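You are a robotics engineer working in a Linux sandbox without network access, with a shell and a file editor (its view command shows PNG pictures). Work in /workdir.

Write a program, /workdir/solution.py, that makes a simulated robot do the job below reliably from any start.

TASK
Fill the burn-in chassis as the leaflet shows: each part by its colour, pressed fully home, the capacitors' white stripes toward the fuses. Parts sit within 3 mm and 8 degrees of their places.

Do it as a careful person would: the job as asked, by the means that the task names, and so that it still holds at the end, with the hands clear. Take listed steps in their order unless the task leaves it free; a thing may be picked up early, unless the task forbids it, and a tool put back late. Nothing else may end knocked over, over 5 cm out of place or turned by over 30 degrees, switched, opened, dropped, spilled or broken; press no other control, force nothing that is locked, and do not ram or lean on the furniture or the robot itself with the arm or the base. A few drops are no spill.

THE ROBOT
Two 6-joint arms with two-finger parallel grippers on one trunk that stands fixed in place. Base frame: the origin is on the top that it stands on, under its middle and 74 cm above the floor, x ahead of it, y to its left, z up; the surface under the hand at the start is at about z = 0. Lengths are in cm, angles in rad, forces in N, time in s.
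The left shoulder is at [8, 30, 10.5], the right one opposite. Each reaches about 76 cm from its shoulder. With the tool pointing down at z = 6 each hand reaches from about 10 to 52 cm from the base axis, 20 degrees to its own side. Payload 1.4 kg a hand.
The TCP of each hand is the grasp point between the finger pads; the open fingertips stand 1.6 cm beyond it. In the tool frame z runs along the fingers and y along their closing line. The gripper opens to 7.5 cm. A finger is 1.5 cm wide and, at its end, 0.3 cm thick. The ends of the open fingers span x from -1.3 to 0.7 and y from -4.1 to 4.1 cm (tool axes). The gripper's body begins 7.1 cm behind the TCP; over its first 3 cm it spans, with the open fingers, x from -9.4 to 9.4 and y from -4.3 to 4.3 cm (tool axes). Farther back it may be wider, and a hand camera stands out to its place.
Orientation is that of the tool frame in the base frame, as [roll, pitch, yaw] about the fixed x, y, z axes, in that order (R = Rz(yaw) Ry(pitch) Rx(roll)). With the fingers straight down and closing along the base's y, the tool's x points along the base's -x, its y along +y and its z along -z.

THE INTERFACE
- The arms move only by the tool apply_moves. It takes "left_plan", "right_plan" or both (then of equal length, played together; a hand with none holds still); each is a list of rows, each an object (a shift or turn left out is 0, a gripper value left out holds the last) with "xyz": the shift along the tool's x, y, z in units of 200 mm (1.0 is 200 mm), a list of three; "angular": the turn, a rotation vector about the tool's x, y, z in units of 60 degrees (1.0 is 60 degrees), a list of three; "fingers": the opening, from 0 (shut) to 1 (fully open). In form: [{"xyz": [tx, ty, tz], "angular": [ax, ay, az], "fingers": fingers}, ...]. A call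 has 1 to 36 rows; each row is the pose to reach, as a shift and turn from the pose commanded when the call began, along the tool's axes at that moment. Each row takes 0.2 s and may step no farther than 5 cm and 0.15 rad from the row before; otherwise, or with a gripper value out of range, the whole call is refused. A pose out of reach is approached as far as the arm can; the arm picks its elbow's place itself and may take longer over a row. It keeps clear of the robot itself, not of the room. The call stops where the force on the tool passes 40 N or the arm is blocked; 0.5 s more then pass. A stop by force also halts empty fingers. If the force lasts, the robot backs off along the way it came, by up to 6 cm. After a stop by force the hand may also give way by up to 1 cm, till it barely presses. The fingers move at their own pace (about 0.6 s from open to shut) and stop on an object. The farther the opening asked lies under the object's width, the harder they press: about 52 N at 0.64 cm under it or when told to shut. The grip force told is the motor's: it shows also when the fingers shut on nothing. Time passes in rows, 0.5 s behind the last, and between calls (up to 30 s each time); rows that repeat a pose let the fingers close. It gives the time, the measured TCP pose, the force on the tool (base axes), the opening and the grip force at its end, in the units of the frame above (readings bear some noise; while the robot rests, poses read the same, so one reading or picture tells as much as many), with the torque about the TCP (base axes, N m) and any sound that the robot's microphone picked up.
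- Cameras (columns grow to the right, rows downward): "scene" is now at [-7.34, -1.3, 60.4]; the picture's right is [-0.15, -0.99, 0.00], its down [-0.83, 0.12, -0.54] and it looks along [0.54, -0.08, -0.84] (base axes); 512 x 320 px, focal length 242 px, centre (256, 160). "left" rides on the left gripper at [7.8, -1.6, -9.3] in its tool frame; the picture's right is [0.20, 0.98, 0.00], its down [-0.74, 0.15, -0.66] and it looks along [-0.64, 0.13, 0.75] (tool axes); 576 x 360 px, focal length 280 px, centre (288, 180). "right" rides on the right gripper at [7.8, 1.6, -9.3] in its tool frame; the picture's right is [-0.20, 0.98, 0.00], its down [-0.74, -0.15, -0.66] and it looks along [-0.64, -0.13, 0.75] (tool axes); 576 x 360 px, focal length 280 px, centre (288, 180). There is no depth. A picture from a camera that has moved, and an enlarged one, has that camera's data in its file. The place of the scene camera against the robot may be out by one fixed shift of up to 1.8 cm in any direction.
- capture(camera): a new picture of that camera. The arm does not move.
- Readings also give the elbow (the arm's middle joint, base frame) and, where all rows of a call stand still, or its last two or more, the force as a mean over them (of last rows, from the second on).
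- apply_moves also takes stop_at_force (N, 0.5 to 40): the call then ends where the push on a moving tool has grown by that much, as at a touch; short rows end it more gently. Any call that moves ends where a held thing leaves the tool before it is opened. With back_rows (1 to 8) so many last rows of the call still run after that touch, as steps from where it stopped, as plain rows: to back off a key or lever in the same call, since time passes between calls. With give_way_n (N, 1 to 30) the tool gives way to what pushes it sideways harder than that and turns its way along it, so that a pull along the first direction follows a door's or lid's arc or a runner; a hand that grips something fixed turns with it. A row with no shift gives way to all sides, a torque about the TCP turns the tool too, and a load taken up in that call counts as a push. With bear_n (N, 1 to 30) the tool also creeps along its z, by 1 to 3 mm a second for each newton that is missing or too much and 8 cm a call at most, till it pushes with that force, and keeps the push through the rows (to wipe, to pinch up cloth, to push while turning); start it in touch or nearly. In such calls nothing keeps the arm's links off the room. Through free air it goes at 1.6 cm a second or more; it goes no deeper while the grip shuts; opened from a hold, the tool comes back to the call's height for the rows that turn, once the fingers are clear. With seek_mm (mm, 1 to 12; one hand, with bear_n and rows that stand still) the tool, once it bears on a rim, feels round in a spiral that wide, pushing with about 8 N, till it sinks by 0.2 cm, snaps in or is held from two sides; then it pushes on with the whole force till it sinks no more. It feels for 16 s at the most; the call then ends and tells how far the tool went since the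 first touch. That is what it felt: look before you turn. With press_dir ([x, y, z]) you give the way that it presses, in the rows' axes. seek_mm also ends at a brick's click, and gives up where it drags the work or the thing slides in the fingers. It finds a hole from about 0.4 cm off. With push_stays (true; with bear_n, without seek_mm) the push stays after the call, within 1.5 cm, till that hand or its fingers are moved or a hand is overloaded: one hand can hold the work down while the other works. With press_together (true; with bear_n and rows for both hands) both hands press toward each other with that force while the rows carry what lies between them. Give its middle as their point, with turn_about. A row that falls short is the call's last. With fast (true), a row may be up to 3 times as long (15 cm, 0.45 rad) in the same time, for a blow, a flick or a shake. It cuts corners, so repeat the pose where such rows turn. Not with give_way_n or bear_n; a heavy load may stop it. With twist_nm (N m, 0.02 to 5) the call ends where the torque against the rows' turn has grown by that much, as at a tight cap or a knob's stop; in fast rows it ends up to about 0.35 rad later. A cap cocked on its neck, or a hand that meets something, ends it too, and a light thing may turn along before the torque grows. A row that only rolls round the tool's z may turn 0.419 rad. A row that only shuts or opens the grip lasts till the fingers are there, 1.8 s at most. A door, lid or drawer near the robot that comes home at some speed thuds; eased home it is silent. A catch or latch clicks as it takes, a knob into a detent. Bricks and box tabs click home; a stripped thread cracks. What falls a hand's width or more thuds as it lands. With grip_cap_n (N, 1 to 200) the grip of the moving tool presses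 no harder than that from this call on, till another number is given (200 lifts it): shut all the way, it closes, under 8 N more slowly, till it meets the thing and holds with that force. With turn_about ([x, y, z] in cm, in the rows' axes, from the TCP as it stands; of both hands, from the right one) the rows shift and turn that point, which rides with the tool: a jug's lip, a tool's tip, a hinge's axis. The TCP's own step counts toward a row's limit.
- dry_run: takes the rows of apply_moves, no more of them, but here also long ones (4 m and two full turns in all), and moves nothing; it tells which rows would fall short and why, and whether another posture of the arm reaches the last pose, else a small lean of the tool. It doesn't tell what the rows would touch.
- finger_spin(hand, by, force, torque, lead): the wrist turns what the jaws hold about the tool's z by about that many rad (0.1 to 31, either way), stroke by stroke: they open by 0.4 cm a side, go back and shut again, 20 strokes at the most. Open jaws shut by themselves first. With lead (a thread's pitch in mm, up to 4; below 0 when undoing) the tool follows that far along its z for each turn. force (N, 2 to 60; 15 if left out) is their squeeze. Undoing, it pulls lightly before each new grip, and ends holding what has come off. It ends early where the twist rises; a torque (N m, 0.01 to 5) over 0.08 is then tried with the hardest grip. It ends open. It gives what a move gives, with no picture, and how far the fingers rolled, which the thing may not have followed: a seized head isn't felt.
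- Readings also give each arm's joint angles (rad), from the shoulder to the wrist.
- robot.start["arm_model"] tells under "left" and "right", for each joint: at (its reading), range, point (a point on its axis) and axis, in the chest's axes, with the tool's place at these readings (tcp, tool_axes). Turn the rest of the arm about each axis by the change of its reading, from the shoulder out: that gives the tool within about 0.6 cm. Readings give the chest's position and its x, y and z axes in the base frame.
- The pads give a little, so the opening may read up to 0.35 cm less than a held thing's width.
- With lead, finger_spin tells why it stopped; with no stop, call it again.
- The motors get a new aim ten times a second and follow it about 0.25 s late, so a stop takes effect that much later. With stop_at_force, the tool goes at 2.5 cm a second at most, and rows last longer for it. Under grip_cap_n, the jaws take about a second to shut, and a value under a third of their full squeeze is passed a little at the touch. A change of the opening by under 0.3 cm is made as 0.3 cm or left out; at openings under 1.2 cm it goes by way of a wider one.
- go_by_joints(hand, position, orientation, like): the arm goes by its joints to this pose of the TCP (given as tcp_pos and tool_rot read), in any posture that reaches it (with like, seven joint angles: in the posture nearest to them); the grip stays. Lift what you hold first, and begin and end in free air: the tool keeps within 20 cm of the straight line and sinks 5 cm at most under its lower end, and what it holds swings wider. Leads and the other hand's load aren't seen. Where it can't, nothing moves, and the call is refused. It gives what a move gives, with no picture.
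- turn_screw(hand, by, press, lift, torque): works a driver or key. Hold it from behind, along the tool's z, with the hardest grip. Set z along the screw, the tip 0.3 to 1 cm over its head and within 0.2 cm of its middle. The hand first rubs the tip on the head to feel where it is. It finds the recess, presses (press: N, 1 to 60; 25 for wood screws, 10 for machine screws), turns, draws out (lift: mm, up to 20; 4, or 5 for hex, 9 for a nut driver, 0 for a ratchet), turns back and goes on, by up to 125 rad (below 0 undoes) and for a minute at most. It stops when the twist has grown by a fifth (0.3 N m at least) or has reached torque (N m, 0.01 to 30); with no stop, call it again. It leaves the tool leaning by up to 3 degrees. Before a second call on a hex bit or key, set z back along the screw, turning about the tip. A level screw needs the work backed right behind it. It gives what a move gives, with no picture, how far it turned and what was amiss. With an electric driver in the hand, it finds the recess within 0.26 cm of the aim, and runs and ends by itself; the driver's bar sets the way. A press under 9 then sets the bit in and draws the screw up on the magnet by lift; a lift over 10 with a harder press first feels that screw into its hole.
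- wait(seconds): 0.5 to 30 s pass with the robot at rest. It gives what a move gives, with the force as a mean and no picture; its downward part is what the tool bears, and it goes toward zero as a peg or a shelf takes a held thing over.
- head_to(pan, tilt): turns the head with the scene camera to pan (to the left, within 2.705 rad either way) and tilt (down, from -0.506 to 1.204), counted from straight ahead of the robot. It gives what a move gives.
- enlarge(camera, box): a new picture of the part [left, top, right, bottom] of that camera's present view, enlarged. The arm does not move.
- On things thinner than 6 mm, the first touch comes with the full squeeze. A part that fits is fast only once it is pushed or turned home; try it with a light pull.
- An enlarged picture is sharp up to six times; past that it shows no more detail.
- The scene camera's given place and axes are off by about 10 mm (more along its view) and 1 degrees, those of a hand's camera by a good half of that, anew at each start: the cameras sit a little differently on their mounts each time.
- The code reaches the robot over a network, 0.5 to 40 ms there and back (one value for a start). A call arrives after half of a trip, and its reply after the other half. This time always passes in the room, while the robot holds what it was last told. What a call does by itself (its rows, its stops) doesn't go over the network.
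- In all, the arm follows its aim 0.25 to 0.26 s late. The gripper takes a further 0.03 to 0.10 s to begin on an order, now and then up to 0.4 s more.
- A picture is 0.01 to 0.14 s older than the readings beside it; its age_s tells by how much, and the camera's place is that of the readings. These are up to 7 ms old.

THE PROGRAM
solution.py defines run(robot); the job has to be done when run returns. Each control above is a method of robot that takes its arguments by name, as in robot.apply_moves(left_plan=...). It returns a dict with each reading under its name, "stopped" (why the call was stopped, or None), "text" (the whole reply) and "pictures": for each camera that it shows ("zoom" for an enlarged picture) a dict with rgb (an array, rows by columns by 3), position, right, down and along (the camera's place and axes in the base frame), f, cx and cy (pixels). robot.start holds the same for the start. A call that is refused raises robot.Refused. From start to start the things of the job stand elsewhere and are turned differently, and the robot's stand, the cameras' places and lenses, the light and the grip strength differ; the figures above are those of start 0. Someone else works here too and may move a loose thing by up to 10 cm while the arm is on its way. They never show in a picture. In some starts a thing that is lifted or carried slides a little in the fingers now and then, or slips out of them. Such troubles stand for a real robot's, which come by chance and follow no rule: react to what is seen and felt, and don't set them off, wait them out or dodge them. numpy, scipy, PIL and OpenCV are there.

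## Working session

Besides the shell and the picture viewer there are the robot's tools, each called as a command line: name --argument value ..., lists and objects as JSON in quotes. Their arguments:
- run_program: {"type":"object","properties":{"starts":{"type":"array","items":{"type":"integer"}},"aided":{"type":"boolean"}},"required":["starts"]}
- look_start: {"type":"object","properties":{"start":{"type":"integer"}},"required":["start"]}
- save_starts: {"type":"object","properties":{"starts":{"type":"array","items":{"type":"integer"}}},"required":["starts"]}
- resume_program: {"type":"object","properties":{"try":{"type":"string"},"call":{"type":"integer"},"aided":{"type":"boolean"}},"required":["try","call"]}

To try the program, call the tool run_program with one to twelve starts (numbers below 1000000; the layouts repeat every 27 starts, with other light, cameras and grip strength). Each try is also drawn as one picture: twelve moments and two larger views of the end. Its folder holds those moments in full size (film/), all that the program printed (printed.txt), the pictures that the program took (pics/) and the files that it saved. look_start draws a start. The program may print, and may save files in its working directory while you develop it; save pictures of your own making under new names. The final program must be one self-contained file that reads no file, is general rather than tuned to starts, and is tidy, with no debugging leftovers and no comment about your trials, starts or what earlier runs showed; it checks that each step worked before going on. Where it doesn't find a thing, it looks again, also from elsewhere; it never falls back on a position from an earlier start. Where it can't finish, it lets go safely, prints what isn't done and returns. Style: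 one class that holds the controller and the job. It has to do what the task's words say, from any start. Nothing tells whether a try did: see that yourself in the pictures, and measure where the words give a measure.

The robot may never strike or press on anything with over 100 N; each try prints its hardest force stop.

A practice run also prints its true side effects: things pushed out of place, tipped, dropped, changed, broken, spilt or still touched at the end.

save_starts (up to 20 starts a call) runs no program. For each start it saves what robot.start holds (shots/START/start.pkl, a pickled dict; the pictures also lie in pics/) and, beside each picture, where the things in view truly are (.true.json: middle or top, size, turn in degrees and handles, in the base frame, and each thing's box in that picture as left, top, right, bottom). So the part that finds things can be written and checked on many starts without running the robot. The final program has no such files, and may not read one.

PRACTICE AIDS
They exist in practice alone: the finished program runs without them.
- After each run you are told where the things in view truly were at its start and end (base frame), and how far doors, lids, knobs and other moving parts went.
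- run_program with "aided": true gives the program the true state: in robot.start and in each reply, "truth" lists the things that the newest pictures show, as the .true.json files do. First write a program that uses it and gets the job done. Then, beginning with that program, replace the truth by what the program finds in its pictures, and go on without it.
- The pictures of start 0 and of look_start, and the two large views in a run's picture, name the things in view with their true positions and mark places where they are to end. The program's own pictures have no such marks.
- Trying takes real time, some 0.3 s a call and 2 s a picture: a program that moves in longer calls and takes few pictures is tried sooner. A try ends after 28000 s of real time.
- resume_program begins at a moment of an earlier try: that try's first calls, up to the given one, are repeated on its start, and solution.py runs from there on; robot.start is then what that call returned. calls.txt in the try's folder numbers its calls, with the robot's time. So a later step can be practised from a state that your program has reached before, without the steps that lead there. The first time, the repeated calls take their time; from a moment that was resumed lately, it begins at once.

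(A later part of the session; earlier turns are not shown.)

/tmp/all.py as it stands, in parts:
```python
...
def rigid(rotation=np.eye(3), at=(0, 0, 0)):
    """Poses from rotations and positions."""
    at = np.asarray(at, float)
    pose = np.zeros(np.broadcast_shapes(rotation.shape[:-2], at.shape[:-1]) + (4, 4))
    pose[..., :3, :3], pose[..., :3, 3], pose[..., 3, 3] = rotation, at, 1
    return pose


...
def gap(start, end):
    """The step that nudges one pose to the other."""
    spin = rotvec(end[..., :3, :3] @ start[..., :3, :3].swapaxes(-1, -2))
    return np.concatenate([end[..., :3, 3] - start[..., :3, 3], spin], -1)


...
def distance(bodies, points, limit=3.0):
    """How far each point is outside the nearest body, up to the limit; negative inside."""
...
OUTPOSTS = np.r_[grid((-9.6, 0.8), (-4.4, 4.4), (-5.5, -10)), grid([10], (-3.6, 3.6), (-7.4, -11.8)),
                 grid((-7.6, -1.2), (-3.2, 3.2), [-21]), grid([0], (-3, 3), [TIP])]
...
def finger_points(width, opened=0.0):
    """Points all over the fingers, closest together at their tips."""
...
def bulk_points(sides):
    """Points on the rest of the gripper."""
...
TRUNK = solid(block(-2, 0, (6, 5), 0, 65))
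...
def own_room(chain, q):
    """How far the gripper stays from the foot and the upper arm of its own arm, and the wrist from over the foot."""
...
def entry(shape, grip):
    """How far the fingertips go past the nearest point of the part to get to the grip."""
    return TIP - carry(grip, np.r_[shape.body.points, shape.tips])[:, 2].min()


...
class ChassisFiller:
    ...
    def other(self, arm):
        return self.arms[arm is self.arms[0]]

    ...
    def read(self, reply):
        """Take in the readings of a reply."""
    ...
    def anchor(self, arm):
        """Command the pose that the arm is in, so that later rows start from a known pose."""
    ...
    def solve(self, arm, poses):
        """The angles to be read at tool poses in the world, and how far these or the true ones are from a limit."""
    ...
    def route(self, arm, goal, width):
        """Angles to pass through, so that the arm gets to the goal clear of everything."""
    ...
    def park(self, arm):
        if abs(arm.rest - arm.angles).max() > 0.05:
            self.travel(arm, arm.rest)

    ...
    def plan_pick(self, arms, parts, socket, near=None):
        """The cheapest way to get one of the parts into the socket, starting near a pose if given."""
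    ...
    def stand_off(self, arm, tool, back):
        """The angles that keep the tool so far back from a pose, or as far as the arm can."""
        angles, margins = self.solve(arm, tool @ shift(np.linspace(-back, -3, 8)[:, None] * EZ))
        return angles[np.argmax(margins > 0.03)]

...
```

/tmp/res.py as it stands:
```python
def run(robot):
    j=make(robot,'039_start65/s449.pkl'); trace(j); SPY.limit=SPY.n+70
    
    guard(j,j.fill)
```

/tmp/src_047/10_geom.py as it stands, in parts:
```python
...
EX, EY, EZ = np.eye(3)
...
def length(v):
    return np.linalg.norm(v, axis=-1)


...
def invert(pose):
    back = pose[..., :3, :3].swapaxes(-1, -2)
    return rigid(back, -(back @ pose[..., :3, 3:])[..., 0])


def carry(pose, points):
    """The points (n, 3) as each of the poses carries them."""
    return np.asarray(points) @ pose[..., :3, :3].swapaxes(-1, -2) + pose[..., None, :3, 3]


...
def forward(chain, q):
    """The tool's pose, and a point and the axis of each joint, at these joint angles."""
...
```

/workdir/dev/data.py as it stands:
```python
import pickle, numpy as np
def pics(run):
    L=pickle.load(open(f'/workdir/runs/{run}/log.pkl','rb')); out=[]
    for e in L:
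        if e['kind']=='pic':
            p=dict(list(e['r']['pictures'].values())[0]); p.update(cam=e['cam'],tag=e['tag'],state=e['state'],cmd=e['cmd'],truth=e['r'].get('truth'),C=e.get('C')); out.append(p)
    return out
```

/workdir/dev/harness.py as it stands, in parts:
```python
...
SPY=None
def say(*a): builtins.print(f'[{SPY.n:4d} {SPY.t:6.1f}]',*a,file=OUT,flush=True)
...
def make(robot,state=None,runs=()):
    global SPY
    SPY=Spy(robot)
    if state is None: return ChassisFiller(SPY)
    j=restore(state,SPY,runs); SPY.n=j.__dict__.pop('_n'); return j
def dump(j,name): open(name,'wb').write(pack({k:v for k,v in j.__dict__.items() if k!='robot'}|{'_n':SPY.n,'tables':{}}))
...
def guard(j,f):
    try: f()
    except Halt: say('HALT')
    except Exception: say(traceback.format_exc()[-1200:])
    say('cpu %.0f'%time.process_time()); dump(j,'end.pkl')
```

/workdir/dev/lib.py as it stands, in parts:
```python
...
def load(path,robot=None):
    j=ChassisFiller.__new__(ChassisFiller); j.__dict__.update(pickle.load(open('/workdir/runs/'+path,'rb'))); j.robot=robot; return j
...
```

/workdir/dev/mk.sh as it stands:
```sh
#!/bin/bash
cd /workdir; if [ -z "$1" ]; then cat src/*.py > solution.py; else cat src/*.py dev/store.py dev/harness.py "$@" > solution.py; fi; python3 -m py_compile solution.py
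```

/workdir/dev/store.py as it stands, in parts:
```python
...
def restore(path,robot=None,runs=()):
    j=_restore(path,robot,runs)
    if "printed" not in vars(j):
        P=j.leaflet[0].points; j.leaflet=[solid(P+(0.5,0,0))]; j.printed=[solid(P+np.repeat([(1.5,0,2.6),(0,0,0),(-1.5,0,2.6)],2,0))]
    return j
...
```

View /tmp/a.png

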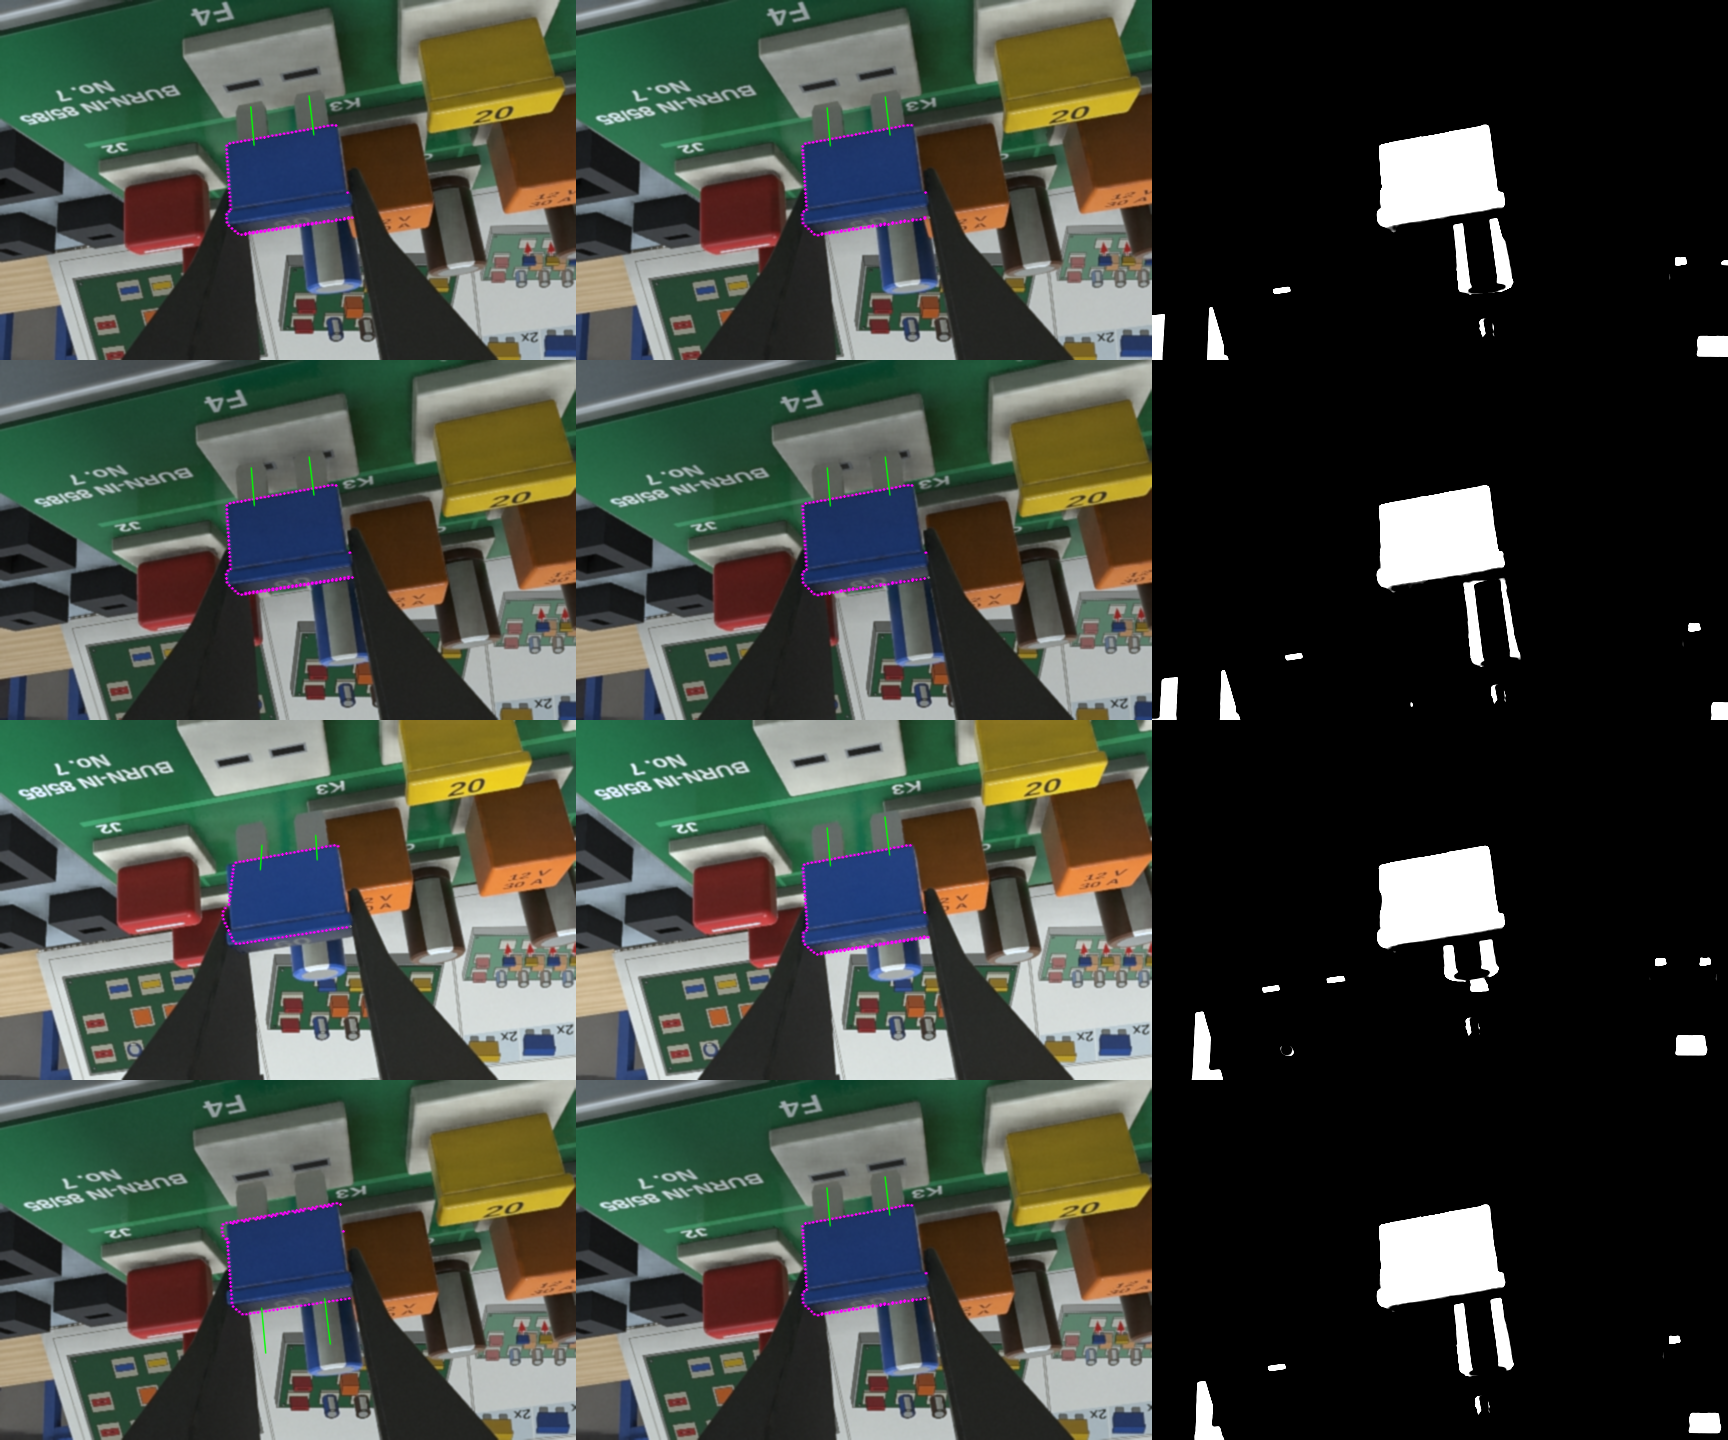

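```bash
cd /workdir; cat > /tmp/t.py <<'E'
exec(open('/workdir/dev/lib.py').read())
for f,k in [('047_start142/s1131',0),('047_start142/s1144',0),('047_start151/s1098',1),('047_start151/s1105',1),('047_start151/s1112',1),('047_start151/s1119',1)]:
    j=restore(f+'.pkl'); a=j.arms[k]; q=a.q
    pose,points,axes=forward(a.chain,q)
    hand=carry(pose,OUTPOSTS); foot,shoulder,elbow=points[:3]; wrist=carry(pose@invert(a.chain.tool),[a.chain.wrist])[0]
    out=np.cross(axes[1],EZ); B=np.array([out,axes[1],EZ]).T
    print(f,q,'room %.2f'%own_room(a.chain,q),'w',a.width)
    print('   joints',((points-foot)@B).round(1).tolist(),'foot',foot)
    for s,e in ((foot-6*EZ,foot+4*EZ),(shoulder,elbow),(elbow,points[3]),(points[3],points[4])):
        al=((hand-s)@(e-s)/length(e-s)**2).clip(0,1); d=length(hand-s-al[:,None]*(e-s)); i=d.argmin()
        print('    d %.1f'%d[i],OUTPOSTS[i],'along %.2f'%al[i],(hand[i]-foot)@B)
E
python3 /tmp/t.py; sed -n 118,163p src/10_geom.py
```

```text
047_start142/s1131 [-1.58 -0.89  1.33 -0.6  -0.64  1.62] room 3.42 w 5.66
   joints [[0.0, 0.0, 0.0], [2.0, 0.0, 4.1], [-9.4, -0.0, 27.9], [13.8, -0.0, 18.1], [18.8, -0.0, 11.4], [15.4, 2.1, 8.0]] foot [ 5.99 30.    6.41]
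    d 11.7 [ -9.6  -4.4 -10. ] along 0.78 [11.66 -0.09  1.83]
    d 9.9 [ -9.6  -4.4 -10. ] along 0.00 [11.66 -0.09  1.83]
    d 3.3 [ -1.2  -3.2 -21. ] along 0.94 [11.04  0.05 15.7 ]
    d 2.0 [ -1.2   3.2 -21. ] along 0.40 [17.39 -0.15 16.54]
047_start142/s1144 [-1.59 -0.88  1.32 -0.6  -0.63  1.59] room 3.62 w 5.66
   joints [[0.0, 0.0, 0.0], [2.0, 0.0, 4.1], [-9.2, -0.0, 28.0], [14.0, -0.0, 18.1], [19.0, -0.0, 11.3], [15.4, 2.1, 7.9]] foot [ 5.99 30.    6.41]
    d 11.9 [ -9.6  -4.4 -10. ] along 0.78 [11.85 -0.25  1.79]
    d 10.1 [ -9.6  -4.4 -10. ] along 0.00 [11.85 -0.25  1.79]
    d 3.4 [ -1.2  -3.2 -21. ] along 0.93 [11.12 -0.01 15.66]
    d 1.9 [ -1.2   3.2 -21. ] along 0.39 [17.46 -0.03 16.55]
047_start151/s1098 [ 1.32 -1.3   1.21 -0.69  0.15  1.33] room -4.32 w 2.99
   joints [[0.0, 0.0, 0.0], [2.0, 0.0, 4.1], [-18.8, 0.0, 20.4], [6.2, 0.0, 23.2], [14.2, -0.0, 20.7], [13.8, -0.5, 15.4]] foot [  6.   -30.     6.41]
    d 4.1 [ 10.   -3.6 -11.8] along 1.00 [ 4.11 -0.53  4.15]
    d 2.2 [ 10.   -3.6 -11.8] along 0.00 [ 4.11 -0.53  4.15]
    d 4.7 [ -7.6  -3.2 -21. ] along 1.00 [ 9.62 -3.2  23.05]
    d 3.3 [ -7.6  -3.2 -21. ] along 0.39 [ 9.62 -3.2  23.05]
047_start151/s1105 [ 1.43 -1.45  1.18 -0.69  0.2   1.29] room -3.55 w 2.99
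   joints [[0.0, 0.0, 0.0], [2.0, 0.0, 4.1], [-21.1, 0.0, 16.9], [3.0, 0.0, 24.4], [11.3, -0.0, 23.4], [11.9, -0.7, 18.2]] foot [  6.   -30.     6.41]
    d 4.7 [ 10.   -3.6 -11.8] along 1.00 [ 4.32 -1.33  5.32]
    d 2.9 [ 10.   -3.6 -11.8] along 0.00 [ 4.32 -1.33  5.32]
    d 4.4 [ -7.6  -3.2 -21. ] along 1.00 [ 6.29 -2.85 25.02]
    d 3.0 [ -7.6  -3.2 -21. ] along 0.38 [ 6.29 -2.85 25.02]
047_start151/s1112 [ 1.36 -1.48  1.2  -0.68  0.14  1.31] room -4.21 w 2.99
   joints [[0.0, 0.0, 0.0], [2.0, 0.0, 4.1], [-21.4, 0.0, 16.4], [2.6, 0.0, 24.0], [11.0, -0.0, 23.0], [11.5, -0.5, 17.8]] foot [  6.   -30.     6.41]
    d 4.2 [ 10.   -3.6 -11.8] along 1.00 [ 4.03 -0.69  4.89]
    d 2.3 [ 10.   -3.6 -11.8] along 0.00 [ 4.03 -0.69  4.89]
    d 4.7 [ -7.6  -3.2 -21. ] along 1.00 [ 6.07 -3.23 24.49]
    d 3.3 [ -7.6  -3.2 -21. ] along 0.40 [ 6.07 -3.23 24.49]
047_start151/s1119 [ 1.37 -1.45  1.18 -0.69  0.2   1.32] room -3.53 w 2.99
   joints [[0.0, 0.0, 0.0], [2.0, 0.0, 4.1], [-21.0, 0.0, 17.1], [3.1, 0.0, 24.5], [11.4, -0.0, 23.5], [12.0, -0.7, 18.3]] foot [  6.   -30.     6.41]
    d 4.8 [ 10.   -3.6 -11.8] along 1.00 [ 4.52 -0.85  5.4 ]
    d 3.0 [ 10.   -3.6 -11.8] along 0.00 [ 4.52 -0.85  5.4 ]
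    d 4.4 [ -7.6  -3.2 -21. ] along 1.00 [ 6.33 -2.93 25.07]
    d 3.1 [ -7.6  -3.2 -21. ] along 0.38 [ 6.33 -2.93 25.07]
    enter = np.where(rate < 0, cross, 0).max(0)
    leave = np.where(rate > 0, cross, np.inf).min(0)
    return np.where(enter < leave, enter, np.inf)


def hidden_share(bodies, eyes, points):
    """How many of the points the bodies hide from each of the eyes, from 0 to 1."""
    return np.mean([np.min([pierce(body, point, eyes - point) for body in bodies], 0) < 1 for point in points], 0)


# ---------------------------------------------------------------- arm kinematics

JOINTS = [0, 1, 3, 4, 5, 6]
DRIFT = 0.16  # how far a joint's error changes with the posture at most


def make_chain(model, chest):
    """An arm's kinematics. Its joints count from the posture of the model, wrist squared."""
    axes = unit(np.array(model["axis"])[JOINTS]) @ chest[:3, :3].T
    signs = np.sign(np.sum(axes * [EZ, EY, EY, EY, -EX, -EZ], 1))
    limits = (np.array(model["range"]) - np.array(model["at"])[:, None])[JOINTS]
    limits = np.sort(limits * signs[:, None], 1)
    tool = Rotation.from_matrix(np.array(model["tool_axes"]).T).as_matrix()
    chain = Record(axes=axes * signs[:, None], tool=chest @ rigid(tool, model["tcp"]),
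                   points=carry(chest, np.array(model["point"])[JOINTS]))
    square = np.arcsin(chain.axes[5] @ chain.axes[1]) * np.eye(6)[4]
    chain.tool, chain.points, chain.axes = forward(chain, square)
    chain.low, chain.high = limits.T - square
    points, axes = chain.points, chain.axes
    chain.wrist = points[5] + axes[5] * ((points[4] - points[5]) @ axes[5])
    straight = inverse(chain, shift(100 * EX) @ chain.tool)[0][2]
    chain.low[2] = max(chain.low[2], straight + 0.2)
    return chain


def forward(chain, q):
    """The tool's pose, and a point and the axis of each joint, at these joint angles."""
    pose, points, axes = rigid(at=np.zeros(q.shape[:-1] + (3,))), [], []
    for i, (point, axis) in enumerate(zip(chain.points, chain.axes)):
        points.append(pose[..., :3, :3] @ point + pose[..., :3, 3])
        axes.append(pose[..., :3, :3] @ axis)
        spin = about(axis, q[..., i])
        pose = pose @ rigid(spin, point - spin @ point)
    return pose @ chain.tool, np.stack(points, -2), np.stack(axes, -2)
```

```bash
cd /workdir; cat > /tmp/t.py <<'E'
exec(open('/workdir/dev/lib.py').read())
for f,k in [('047_start142/s1131',0),('047_start142/s1144',0)]:
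    j=restore(f+'.pkl'); a=j.arms[k]; q=a.q
    pose=forward(a.chain,q)[0]; print(pose)
    P=carry(pose,np.r_[bulk_points([a.side]),finger_points(a.width)]); d=distance([TRUNK],P,20); i=np.argsort(d)[:3]; print(d[i],P[i])
    o=j.other(a); print('other',o.q,forward(o.chain,o.q)[0][:3,3])
j=restore('047_start142/s1125.pkl'); a=j.arms[0]; print(a.angles)
part=j.loose[0]; pl=j.plan_pick([a],[part],'F4'); g=j.stand_off(a,pl.tool,entry(part.shape,pl.grip)+3); print(g, invert(a.base)@pl.tool)
o=j.arms[1]; o.angles=o.rest
print(j.route(a,g,5.6))
E
python3 /tmp/t.py; sed -n 1126,1131p runs/047_start142/calls.txt; ls runs/047_start142/film | head -20
```

```text
[[ 0.8  -0.05  0.59 19.07]
 [ 0.04 -0.99 -0.14 12.97]
 [ 0.59  0.13 -0.79  6.59]
 [ 0.    0.    0.    1.  ]]
[4.07 4.36 4.47] [[7.63 9.07 6.14]
 [6.38 9.36 7.8 ]
 [8.47 9.45 9.35]]
other [-1.3  -0.53  0.37 -0.06  0.01  0.01] [ 12.89 -53.95  18.19]
[[ 0.81 -0.03  0.59 18.9 ]
 [ 0.06 -0.99 -0.13 13.04]
 [ 0.59  0.14 -0.8   6.48]
 [ 0.    0.    0.    1.  ]]
[3.91 4.19 4.39] [[7.53 8.91 6.16]
 [6.3  9.19 7.83]
 [8.39 9.34 9.36]]
other [-1.3  -0.53  0.37 -0.06  0.01  0.01] [ 12.9  -53.95  18.18]
[ 0.1  -0.67  0.4  -0.07  0.04  0.09]
[-1.7  -0.87  1.38 -0.63 -0.68  1.67] [[ 0.75 -0.23  0.62 20.84]
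 [-0.18 -0.97 -0.15 12.07]
 [ 0.64  0.   -0.77  2.61]
 [ 0.    0.    0.    1.  ]]
[[ 0.1  -1.12  0.4  -0.07  0.04  0.09]
 [-1.7  -0.87  1.38 -0.63 -0.68  1.67]
 [-1.7  -0.87  1.38 -0.63 -0.68  1.67]]
1126 1445.9 s apply_moves
1127 1447.0 s apply_moves
1128 1453.3 s apply_moves
1129 1454.6 s apply_moves
1130 1455.4 s go_by_joints
1131 1456.1 s go_by_joints
00_0s.png
01_42s.png
02_84s.png
03_164s.png
04_263s.png
05_368s.png
06_562s.png
07_739s.png
08_913s.png
09_1124s.png
10_1321s.png
11_1616s.png
```

View /workdir/runs/047_start142/film/11_1616s.png

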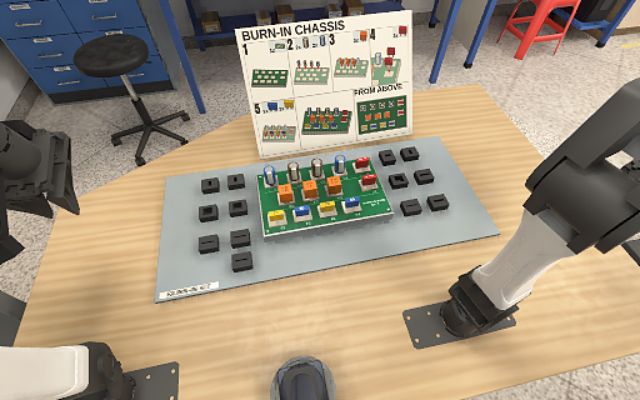

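```bash
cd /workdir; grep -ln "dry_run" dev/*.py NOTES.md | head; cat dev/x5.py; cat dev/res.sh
```

```text
dev/r2.py
def run(robot):
    j=make(robot); trace(j); SPY.limit=400
    def work():
        for arm in j.arms: j.anchor(arm)
        for arm in j.arms: j.park(arm)
        j.find_chassis(); j.read_leaflet(); j.survey()
        arm=j.arms[1]; j.find_mount(arm); j.calibrate(arm); log=[]
        seen=[s[0] for s in arm.sightings]
        for k in range(26):
            target=np.array([j.rng.uniform(-4,8),j.rng.uniform(-8,10),PANEL_TOP])
            sights=j.sights(arm,target,16,30,3.5)
            if not len(sights): continue
            merit=np.min([length((sights-a)*(2,1.5,3,1,1,.3)) for a in seen],0)-.2*length(sights-arm.angles)-(k%2)*2*sights[:,2]
            try: j.travel(arm,sights[np.argmax(merit)])
            except RuntimeError as e: say(e); continue
            seen.append(arm.angles); r=SPY.last
            fit=fit_chassis(mask_off(j.look(arm),j.screens(arm)),j.rng,1.5)
            log.append(dict(q=arm.q,angles=arm.angles,aim=arm.aim,joints=r['right_joint angles'],tcp=r['right_tcp_pos'],rot=r['right_tool_rot'],elbow=r['right_elbow'],cam=fit and fit.camera,matched=fit and fit.matched))
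            pickle.dump(dict(log=log,chain=arm.chain,mount=arm.mount,start={k:v for k,v in robot.start.items() if k!='pictures'},stand=j.stand,org=j._org,S=arm.sightings),open('cal.pkl','wb'))
    guard(j,work)
#!/bin/bash
# res.sh RUN N calls [python statements]
cat > /tmp/res.py <<E2
def run(robot):
    j=make(robot,'$1/s$2.pkl'); trace(j); SPY.limit=SPY.n+$3
    $4
    guard(j,j.fill)
E2
/workdir/dev/mk.sh dev/trace.py /tmp/res.py
```

```bash
cd /workdir; cat > dev/x6.py <<'E'
def run(robot):
    j=make(robot); SPY.limit=2000
    def work():
        for arm in j.arms: j.anchor(arm)
        for arm in j.arms: j.park(arm)
        log=[]; rng=j.rng
        for arm in j.arms:
            n=40000
            T=rigid(Rotation.random(n,random_state=rng).as_matrix(),rng.uniform((8,-40,3),(34,40,20),(n,3)))
            T=T[(T[:,2,2]<0.3)]
            q,m=j.solve(arm,T); q=q[m>0.03]; T=T[m>0.03]
            ok=carry(T,OUTPOSTS)[...,2].min(1)>1; q,T=q[ok],T[ok]
            own=own_room(arm.chain,q); tr=distance([TRUNK],carry(T,OUTPOSTS),20).min(1)
            sel=np.r_[np.flatnonzero((own<1.5)&(own>-6))[:110],np.flatnonzero((tr<6)&(own>1.5))[:110],np.flatnonzero((tr>8)&(own>2)&(abs(q[:,4])>0.6))[:60]]
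            say(arm.name,len(q),len(sel))
            for g in q[sel]:
                mid=g.copy(); mid[1:3]=(-0.35,0.1); mid[3]=np.clip(mid[3],-2.0,0)
                path=np.r_[np.linspace(arm.aim,mid,15),np.linspace(mid,g,23)[1:]]
                poses=forward(arm.chain,path)[0]; steps=gap(np.eye(4),invert(poses[0])@poses[1:])
                plan=[{"xyz": (s[:3]/20).tolist(),"angular":(s[3:]*3/np.pi).tolist()} for s in steps]
                try: text=robot.dry_run(**{arm.name+'_plan':plan})['text']
                except robot.Refused as e: text='REFUSED '+str(e)
                log.append((arm.name,path[1:],text))
            pickle.dump(dict(log=log,chains={a.name:a.chain for a in j.arms},widths=[a.width for a in j.arms]),open('dry.pkl','wb'))
    guard(j,work)
E
dev/mk.sh dev/trace.py dev/x6.py
```

```text
(no output)
```

run_program --starts '[142]' --aided true

```text
start 142: the program ran to its end; ended at 13 s after 564 calls; force stops 0; side effects: none; picture: runs/048_start142/film.png
truly, at the start (base frame, cm): blue plug-in capacitor middle [55.3, 11.4, 1.2], turned 50.0 degrees; brown plug-in capacitor middle [41.8, 18.3, 2.1], turned 35.0 degrees; brown plug-in capacitor middle [49.3, -32.9, 2.0], turned -91.0 degrees; blue plug-in capacitor middle [46.0, -51.7, 1.3], turned -65.0 degrees; orange plug-in relay middle [35.1, 8.8, 2.1], turned 177.0 degrees; orange plug-in relay middle [45.7, 19.9, 2.1], turned 35.0 degrees; orange plug-in relay middle [35.0, -29.7, 2.1], turned 4.0 degrees; red shorting link middle [39.4, -41.4, 1.4], turned 12.0 degrees; red shorting link middle [30.5, -36.5, 3.1], turned -90.0 degrees; yellow blade fuse middle [30.5, -30.0, 3.1], turned -90.0 degrees; blue blade fuse middle [30.5, 8.0, 3.1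], turned -90.0 degrees; yellow blade fuse middle [29.0, 15.8, 3.2], turned 0.0 degrees; blue blade fuse middle [22.8, 11.9, 1.3], turned -104.0 degrees; burn-in chassis middle [37.5, -11.0, 2.5], turned -90.0 degrees; burn-in kit board middle [36.5, -11.0, 1.3], turned -90.0 degrees; burn-in leaflet middle [64.0, -19.2, 13.3], turned -89.0 degrees
truly, at the end (base frame, cm): blue plug-in capacitor middle [55.3, 11.4, 1.2], turned 50.0 degrees; brown plug-in capacitor middle [41.8, 18.3, 2.1], turned 35.0 degrees; brown plug-in capacitor middle [49.3, -32.9, 2.0], turned -91.0 degrees; blue plug-in capacitor middle [46.0, -51.7, 1.3], turned -65.0 degrees; orange plug-in relay middle [35.1, 8.8, 2.1], turned 177.0 degrees; orange plug-in relay middle [45.7, 19.9, 2.1], turned 35.0 degrees; orange plug-in relay middle [35.0, -29.7, 2.1], turned 4.0 degrees; red shorting link middle [39.4, -41.4, 1.4], turned 12.0 degrees; red shorting link middle [30.5, -36.5, 3.1], turned -90.0 degrees; yellow blade fuse middle [30.5, -30.0, 3.1], turned -90.0 degrees; blue blade fuse middle [30.5, 8.0, 3.1], turned -90.0 degrees; yellow blade fuse middle [29.0, 15.8, 3.2], turned 0.0 degrees; blue blade fuse middle [22.8, 11.9, 1.3], turned -104.0 degrees
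```

```bash
cd /workdir; cat runs/048_start142/out.txt; cat > /tmp/t.py <<'E'
exec(open('/workdir/dev/lib.py').read())
import re,collections
D=pickle.load(open('/workdir/runs/048_start142/dry.pkl','rb'))
C=collections.Counter(re.sub(r'[-\d.]+','#',t)[:150] for _,_,t in D['log'])
for k,v in C.most_common(12): print(v,k)
print([t for _,_,t in D['log'] if 'meet' in t][3][:900])
E
python3 /tmp/t.py
```

```text
[   4    7.3] left 4074 280
[   4    7.3] right 4040 280
[   4    7.3] cpu 2
327 every row is in reach
30 right hand would fall short: row # (row #: joint # at its end (# is at the shoulder); short by # cm and # rad; another posture of the arm reaches the 
11 left hand would fall short: row # (row #: the arm would meet the robot's body; short by # cm and # rad; no clear posture reaches the last pose from he
11 right hand would fall short: row # (row #: the arm can't take that pose from this posture; short by # cm and # rad; another posture of the arm reaches
10 left hand would fall short: row #, #, # (row #: the arm would meet the robot's body; short by # cm and # rad; no clear posture reaches the last pose f
10 right hand would fall short: row #, # (row #: the arm would meet the robot's body; short by # cm and # rad; no clear posture reaches the last pose fro
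9 left hand would fall short: row #, # (row #: the arm would meet the robot's body; short by # cm and # rad; no clear posture reaches the last pose from
8 right hand would fall short: row # (row #: the arm is stretched; short by # cm and # rad; another posture of the arm reaches the last pose)
7 right hand would fall short: row # (row #: the arm would meet the robot's body; short by # cm and # rad; no clear posture reaches the last pose from h
7 right hand would fall short: row #, #, # (row #: the arm would meet the robot's body; short by # cm and # rad; no clear posture reaches the last pose 
5 left hand would fall short: row #, #, #, #, #, #, #, #, #, #, #, #, #, #, #, #, #, #, #, #, #, #, # (row #: the arm would meet the robot's body; short
5 right hand would fall short: row #, #, #, #, #, #, # (row #: the arm would meet the robot's body; short by # cm and # rad; no clear posture reaches th
left hand would fall short: row 34, 35, 36 (row 34: the arm would meet the robot's body; short by 0.7 cm and 0.0 rad; no clear posture reaches the last pose from here; it does with the tool turned by [-0.209, 0.0, -0.157] rad about the base axes)
```

```bash
cd /workdir && ls src dev && wc -l src/*.py && cat dev/mk.sh && cat src/25_hand.py
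```

```text
dev:
base.py
ctl.py
ctx.py
data.py
e1.py
e10.py
e11.py
e12.py
e13.py
e14.py
e15.py
e2.py
e3.py
e4.py
e5.py
e6.py
e7.py
e8.py
e9.py
ed.py
f1.py
fitcal.py
full.py
harness.py
kin.py
lg.sh
lib.py
mk.sh
mont.py
r1.py
r2.py
res.sh
s1.py
sm.py
store.py
t1.py
t10.py
t11.py
t12.py
t13.py
t14.py
t15.py
t2.py
t20.py
t21.py
t22.py
t23.py
t24.py
t25.py
t26.py
t27.py
t28.py
t29.py
t3.py
t30.py
t31.py
t32.py
t33.py
t34.py
t35.py
t36.py
t37.py
t38.py
t39.py
t4.py
t40.py
t41.py
t42.py
t43.py
t44.py
t45.py
t46.py
t47.py
t48.py
t49.py
t5.py
t50.py
t51.py
t52.py
t53.py
t54.py
t55.py
t6.py
t7.py
t8.py
t9.py
trace.py
vis0.py
vis1.py
x1.py
x2.py
x3.py
x4.py
x5.py
x6.py

src:
00_head.py
10_geom.py
20_models.py
25_hand.py
30_vision.py
35_find.py
40_plan.py
50_ctl.py
55_cal.py
60_plan.py
70_job.py
90_run.py
    18 src/00_head.py
   202 src/10_geom.py
   209 src/20_models.py
   108 src/25_hand.py
   372 src/30_vision.py
   135 src/35_find.py
   185 src/40_plan.py
   269 src/50_ctl.py
   238 src/55_cal.py
   269 src/60_plan.py
   473 src/70_job.py
     4 src/90_run.py
  2482 total
#!/bin/bash
cd /workdir; if [ -z "$1" ]; then cat src/*.py > solution.py; else cat src/*.py dev/store.py dev/harness.py "$@" > solution.py; fi; python3 -m py_compile solution.py


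# ---------------------------------------------------------------- the gripper, in its tool frame

TIP = 1.6  # how far the fingertips stand beyond the TCP
# Cross sections of a finger: z, least and greatest x, and thickness.
FINGER = np.array([(TIP, -0.55, 0.65, 0.3), (-0.7, -2.6, 0.7, 0.7), (-4.9, -7.3, 0.7, 2.3), (-6.5, -10.0, 0.7, 2.3)])
APEX = np.array([0.7, 0, TIP])  # the corner of the shut fingertips that the hand's camera sees
PALM = Record(centre=(-4.4, 0, -8.0), half=(5.2, 4.4, 2.1))
MOTOR = Record(centre=(-4.4, 0, -15.5), half=(3.2, 3.2, 5.5))
# The points at which a gripper stands out farthest.
OUTPOSTS = np.r_[grid((-9.6, 0.8), (-4.4, 4.4), (-5.5, -10)), grid([10], (-3.6, 3.6), (-7.4, -11.8)),
                 grid((-7.6, -1.2), (-3.2, 3.2), [-21]), grid([0], (-3, 3), [TIP])]


def camera_blocks(side):
    return [Record(centre=(8.0, 1.4 * side, -9.6), half=(2.0, 2.2, 2.2)),
            Record(centre=(3.0, 0.7 * side, -10.6), half=(3.5, 2.2, 1.2))]


def finger_bodies(width, opened=0.0):
    """The fingers at this opening, with the room that they take in opening further."""
    sections = [np.array([(x, y, z) for x in (low, high) for y in (width / 2, width / 2 + thick + opened)])
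                for z, low, high, thick in FINGER]
    return [solid(np.r_[a, b] * (1, sign, 1)) for a, b in zip(sections, sections[1:]) for sign in (-1, 1)]


def hand_bodies(width, sides, opened=0.0):
    """The gripper as convex bodies, with a camera on each of the given sides."""
    blocks = [PALM, MOTOR] + [piece for side in sides for piece in camera_blocks(side)]
    return finger_bodies(width, opened) + [solid(corners(b.centre, b.half)) for b in blocks]


def finger_points(width, opened=0.0):
    """Points all over the fingers, closest together at their tips."""
    points = []
    for z in TIP - np.array([0, 0.4, 0.8, 1.2, 1.7, 2.3, 3.0, 3.8, 4.7, 5.6, 6.5]):
        low, high, thick = (np.interp(-z, -FINGER[:, 0], FINGER[:, i]) for i in (1, 2, 3))
        across = np.linspace(low, high, 3 if z > 0.5 else 5)
        points.append(grid(across, (width / 2, width / 2 + thick + opened), [z]))
    points = np.concatenate(points)
    return np.r_[points, points * (1, -1, 1)]


def bulk_points(sides):
    """Points on the rest of the gripper."""
    blocks = [PALM, MOTOR] + [piece for side in sides for piece in camera_blocks(side)]
    points = []
    for piece in blocks:
        cells = grid(*[np.linspace(-1, 1, 2 + int(h / 1.6)) for h in piece.half])
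        points.append(piece.centre + cells[abs(cells).max(1) == 1] * piece.half)
    return np.concatenate(points)


# ---------------------------------------------------------------- the robot, in its base frame

LAG = np.array([6, 6, 16, 13, 12, 12]) / 1000  # how far friction keeps each joint behind its aim
PLAY = np.array([3.7, 1.4, 0.6, 1.8, 2.0, 4.0]) / 1000  # how far each link trails its motor
SCATTER = np.array([1.3, 2.8, 4.5, 2.5, 2.0, 4.0]) / 1000  # how far a small move of a joint may miss
STIFFNESS = np.array([80, 80, 80, 40, 10, 10]) * 100.0  # N cm a radian
# How far the stand, and each arm's joints, base and tool, may be from where they are told to be.
ERROR_SIZES = np.r_[1.5, 1.5, 0.2, 0.003, 0.003, 0.02,
                    np.tile(np.repeat([0.015, 0.045, 0.3, 0.01, 0.15, 0.01], 3), 2)]
SHOULDER = np.eye(6)[1]
LIMB = 4.5  # radius of the arm's links
OPEN = 7.5
TRUNK = solid(block(-2, 0, (6, 5), 0, 65))
AISLE = solid(block(30, 66, (40, 19), -10, 80))  # kept free beside the table's left edge
MEETING_ZONE = ((16, -8, 9), (30, 8, 18))  # where a part is passed from hand to hand
PARKING = {"left": rigid(about(EY, -0.35) @ DOWN, (30, 32, 20)),
           "right": rigid(about(EZ, -1.3) @ about(EY, -0.2) @ DOWN, (13, -54, 18))}


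def friction_lag(chain, q):
    """How far each joint stays behind its aim; the shoulder's friction grows with its load."""
    _, points, axes = forward(chain, q)
    elbow, wrist = (points[2:4] - points[1]) @ np.cross(axes[1], axes[0])
    return LAG + SHOULDER * 0.137e-3 * abs(1.2 * elbow + 2.5 * wrist + 6)


def leeway(chain, q):
    """How far the joints are from their limits, and the wrist from lying crosswise."""
    return (np.minimum(q - chain.low, chain.high - q) - (0, 0, 0, 0, 0.25, 0)).min(-1)


def own_room(chain, q):
    """How far the gripper stays from the foot and the upper arm of its own arm, and the wrist from over the foot."""
    pose, points, axes = forward(chain, q)
    hand = carry(pose, OUTPOSTS)
    foot, shoulder, elbow = (points[..., None, i, :] for i in range(3))
    wrist = carry(pose @ invert(chain.tool), [chain.wrist])
    room = [np.sum((wrist - foot)[..., 0, :] * np.cross(axes[..., 1, :], EZ), -1)]
    for start, end in ((foot - 6 * EZ, foot + 4 * EZ), (shoulder, elbow)):
        along = np.sum((hand - start) * (end - start), -1) / length(end - start) ** 2
        room.append(length(hand - start - along.clip(0, 1)[..., None] * (end - start)).min(-1))
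    return np.min(room, 0) - 6.5


def limb_points(chain, q):
    """Points along the middle of the upper arm, the forearm and the wrist, five on each."""
    points = forward(chain, q)[1][..., 1:5, :]
    along = np.linspace(0, 1, 5)[:, None]
    return points[..., :-1, None, :] * (1 - along) + points[..., 1:, None, :] * along


def limb_body(line):
    ball = unit(np.r_[np.eye(3), -np.eye(3), corners((0, 0, 0), (1, 1, 1))]) * LIMB * 1.1
    return solid(np.r_[line[0] + ball, line[-1] + ball])
```

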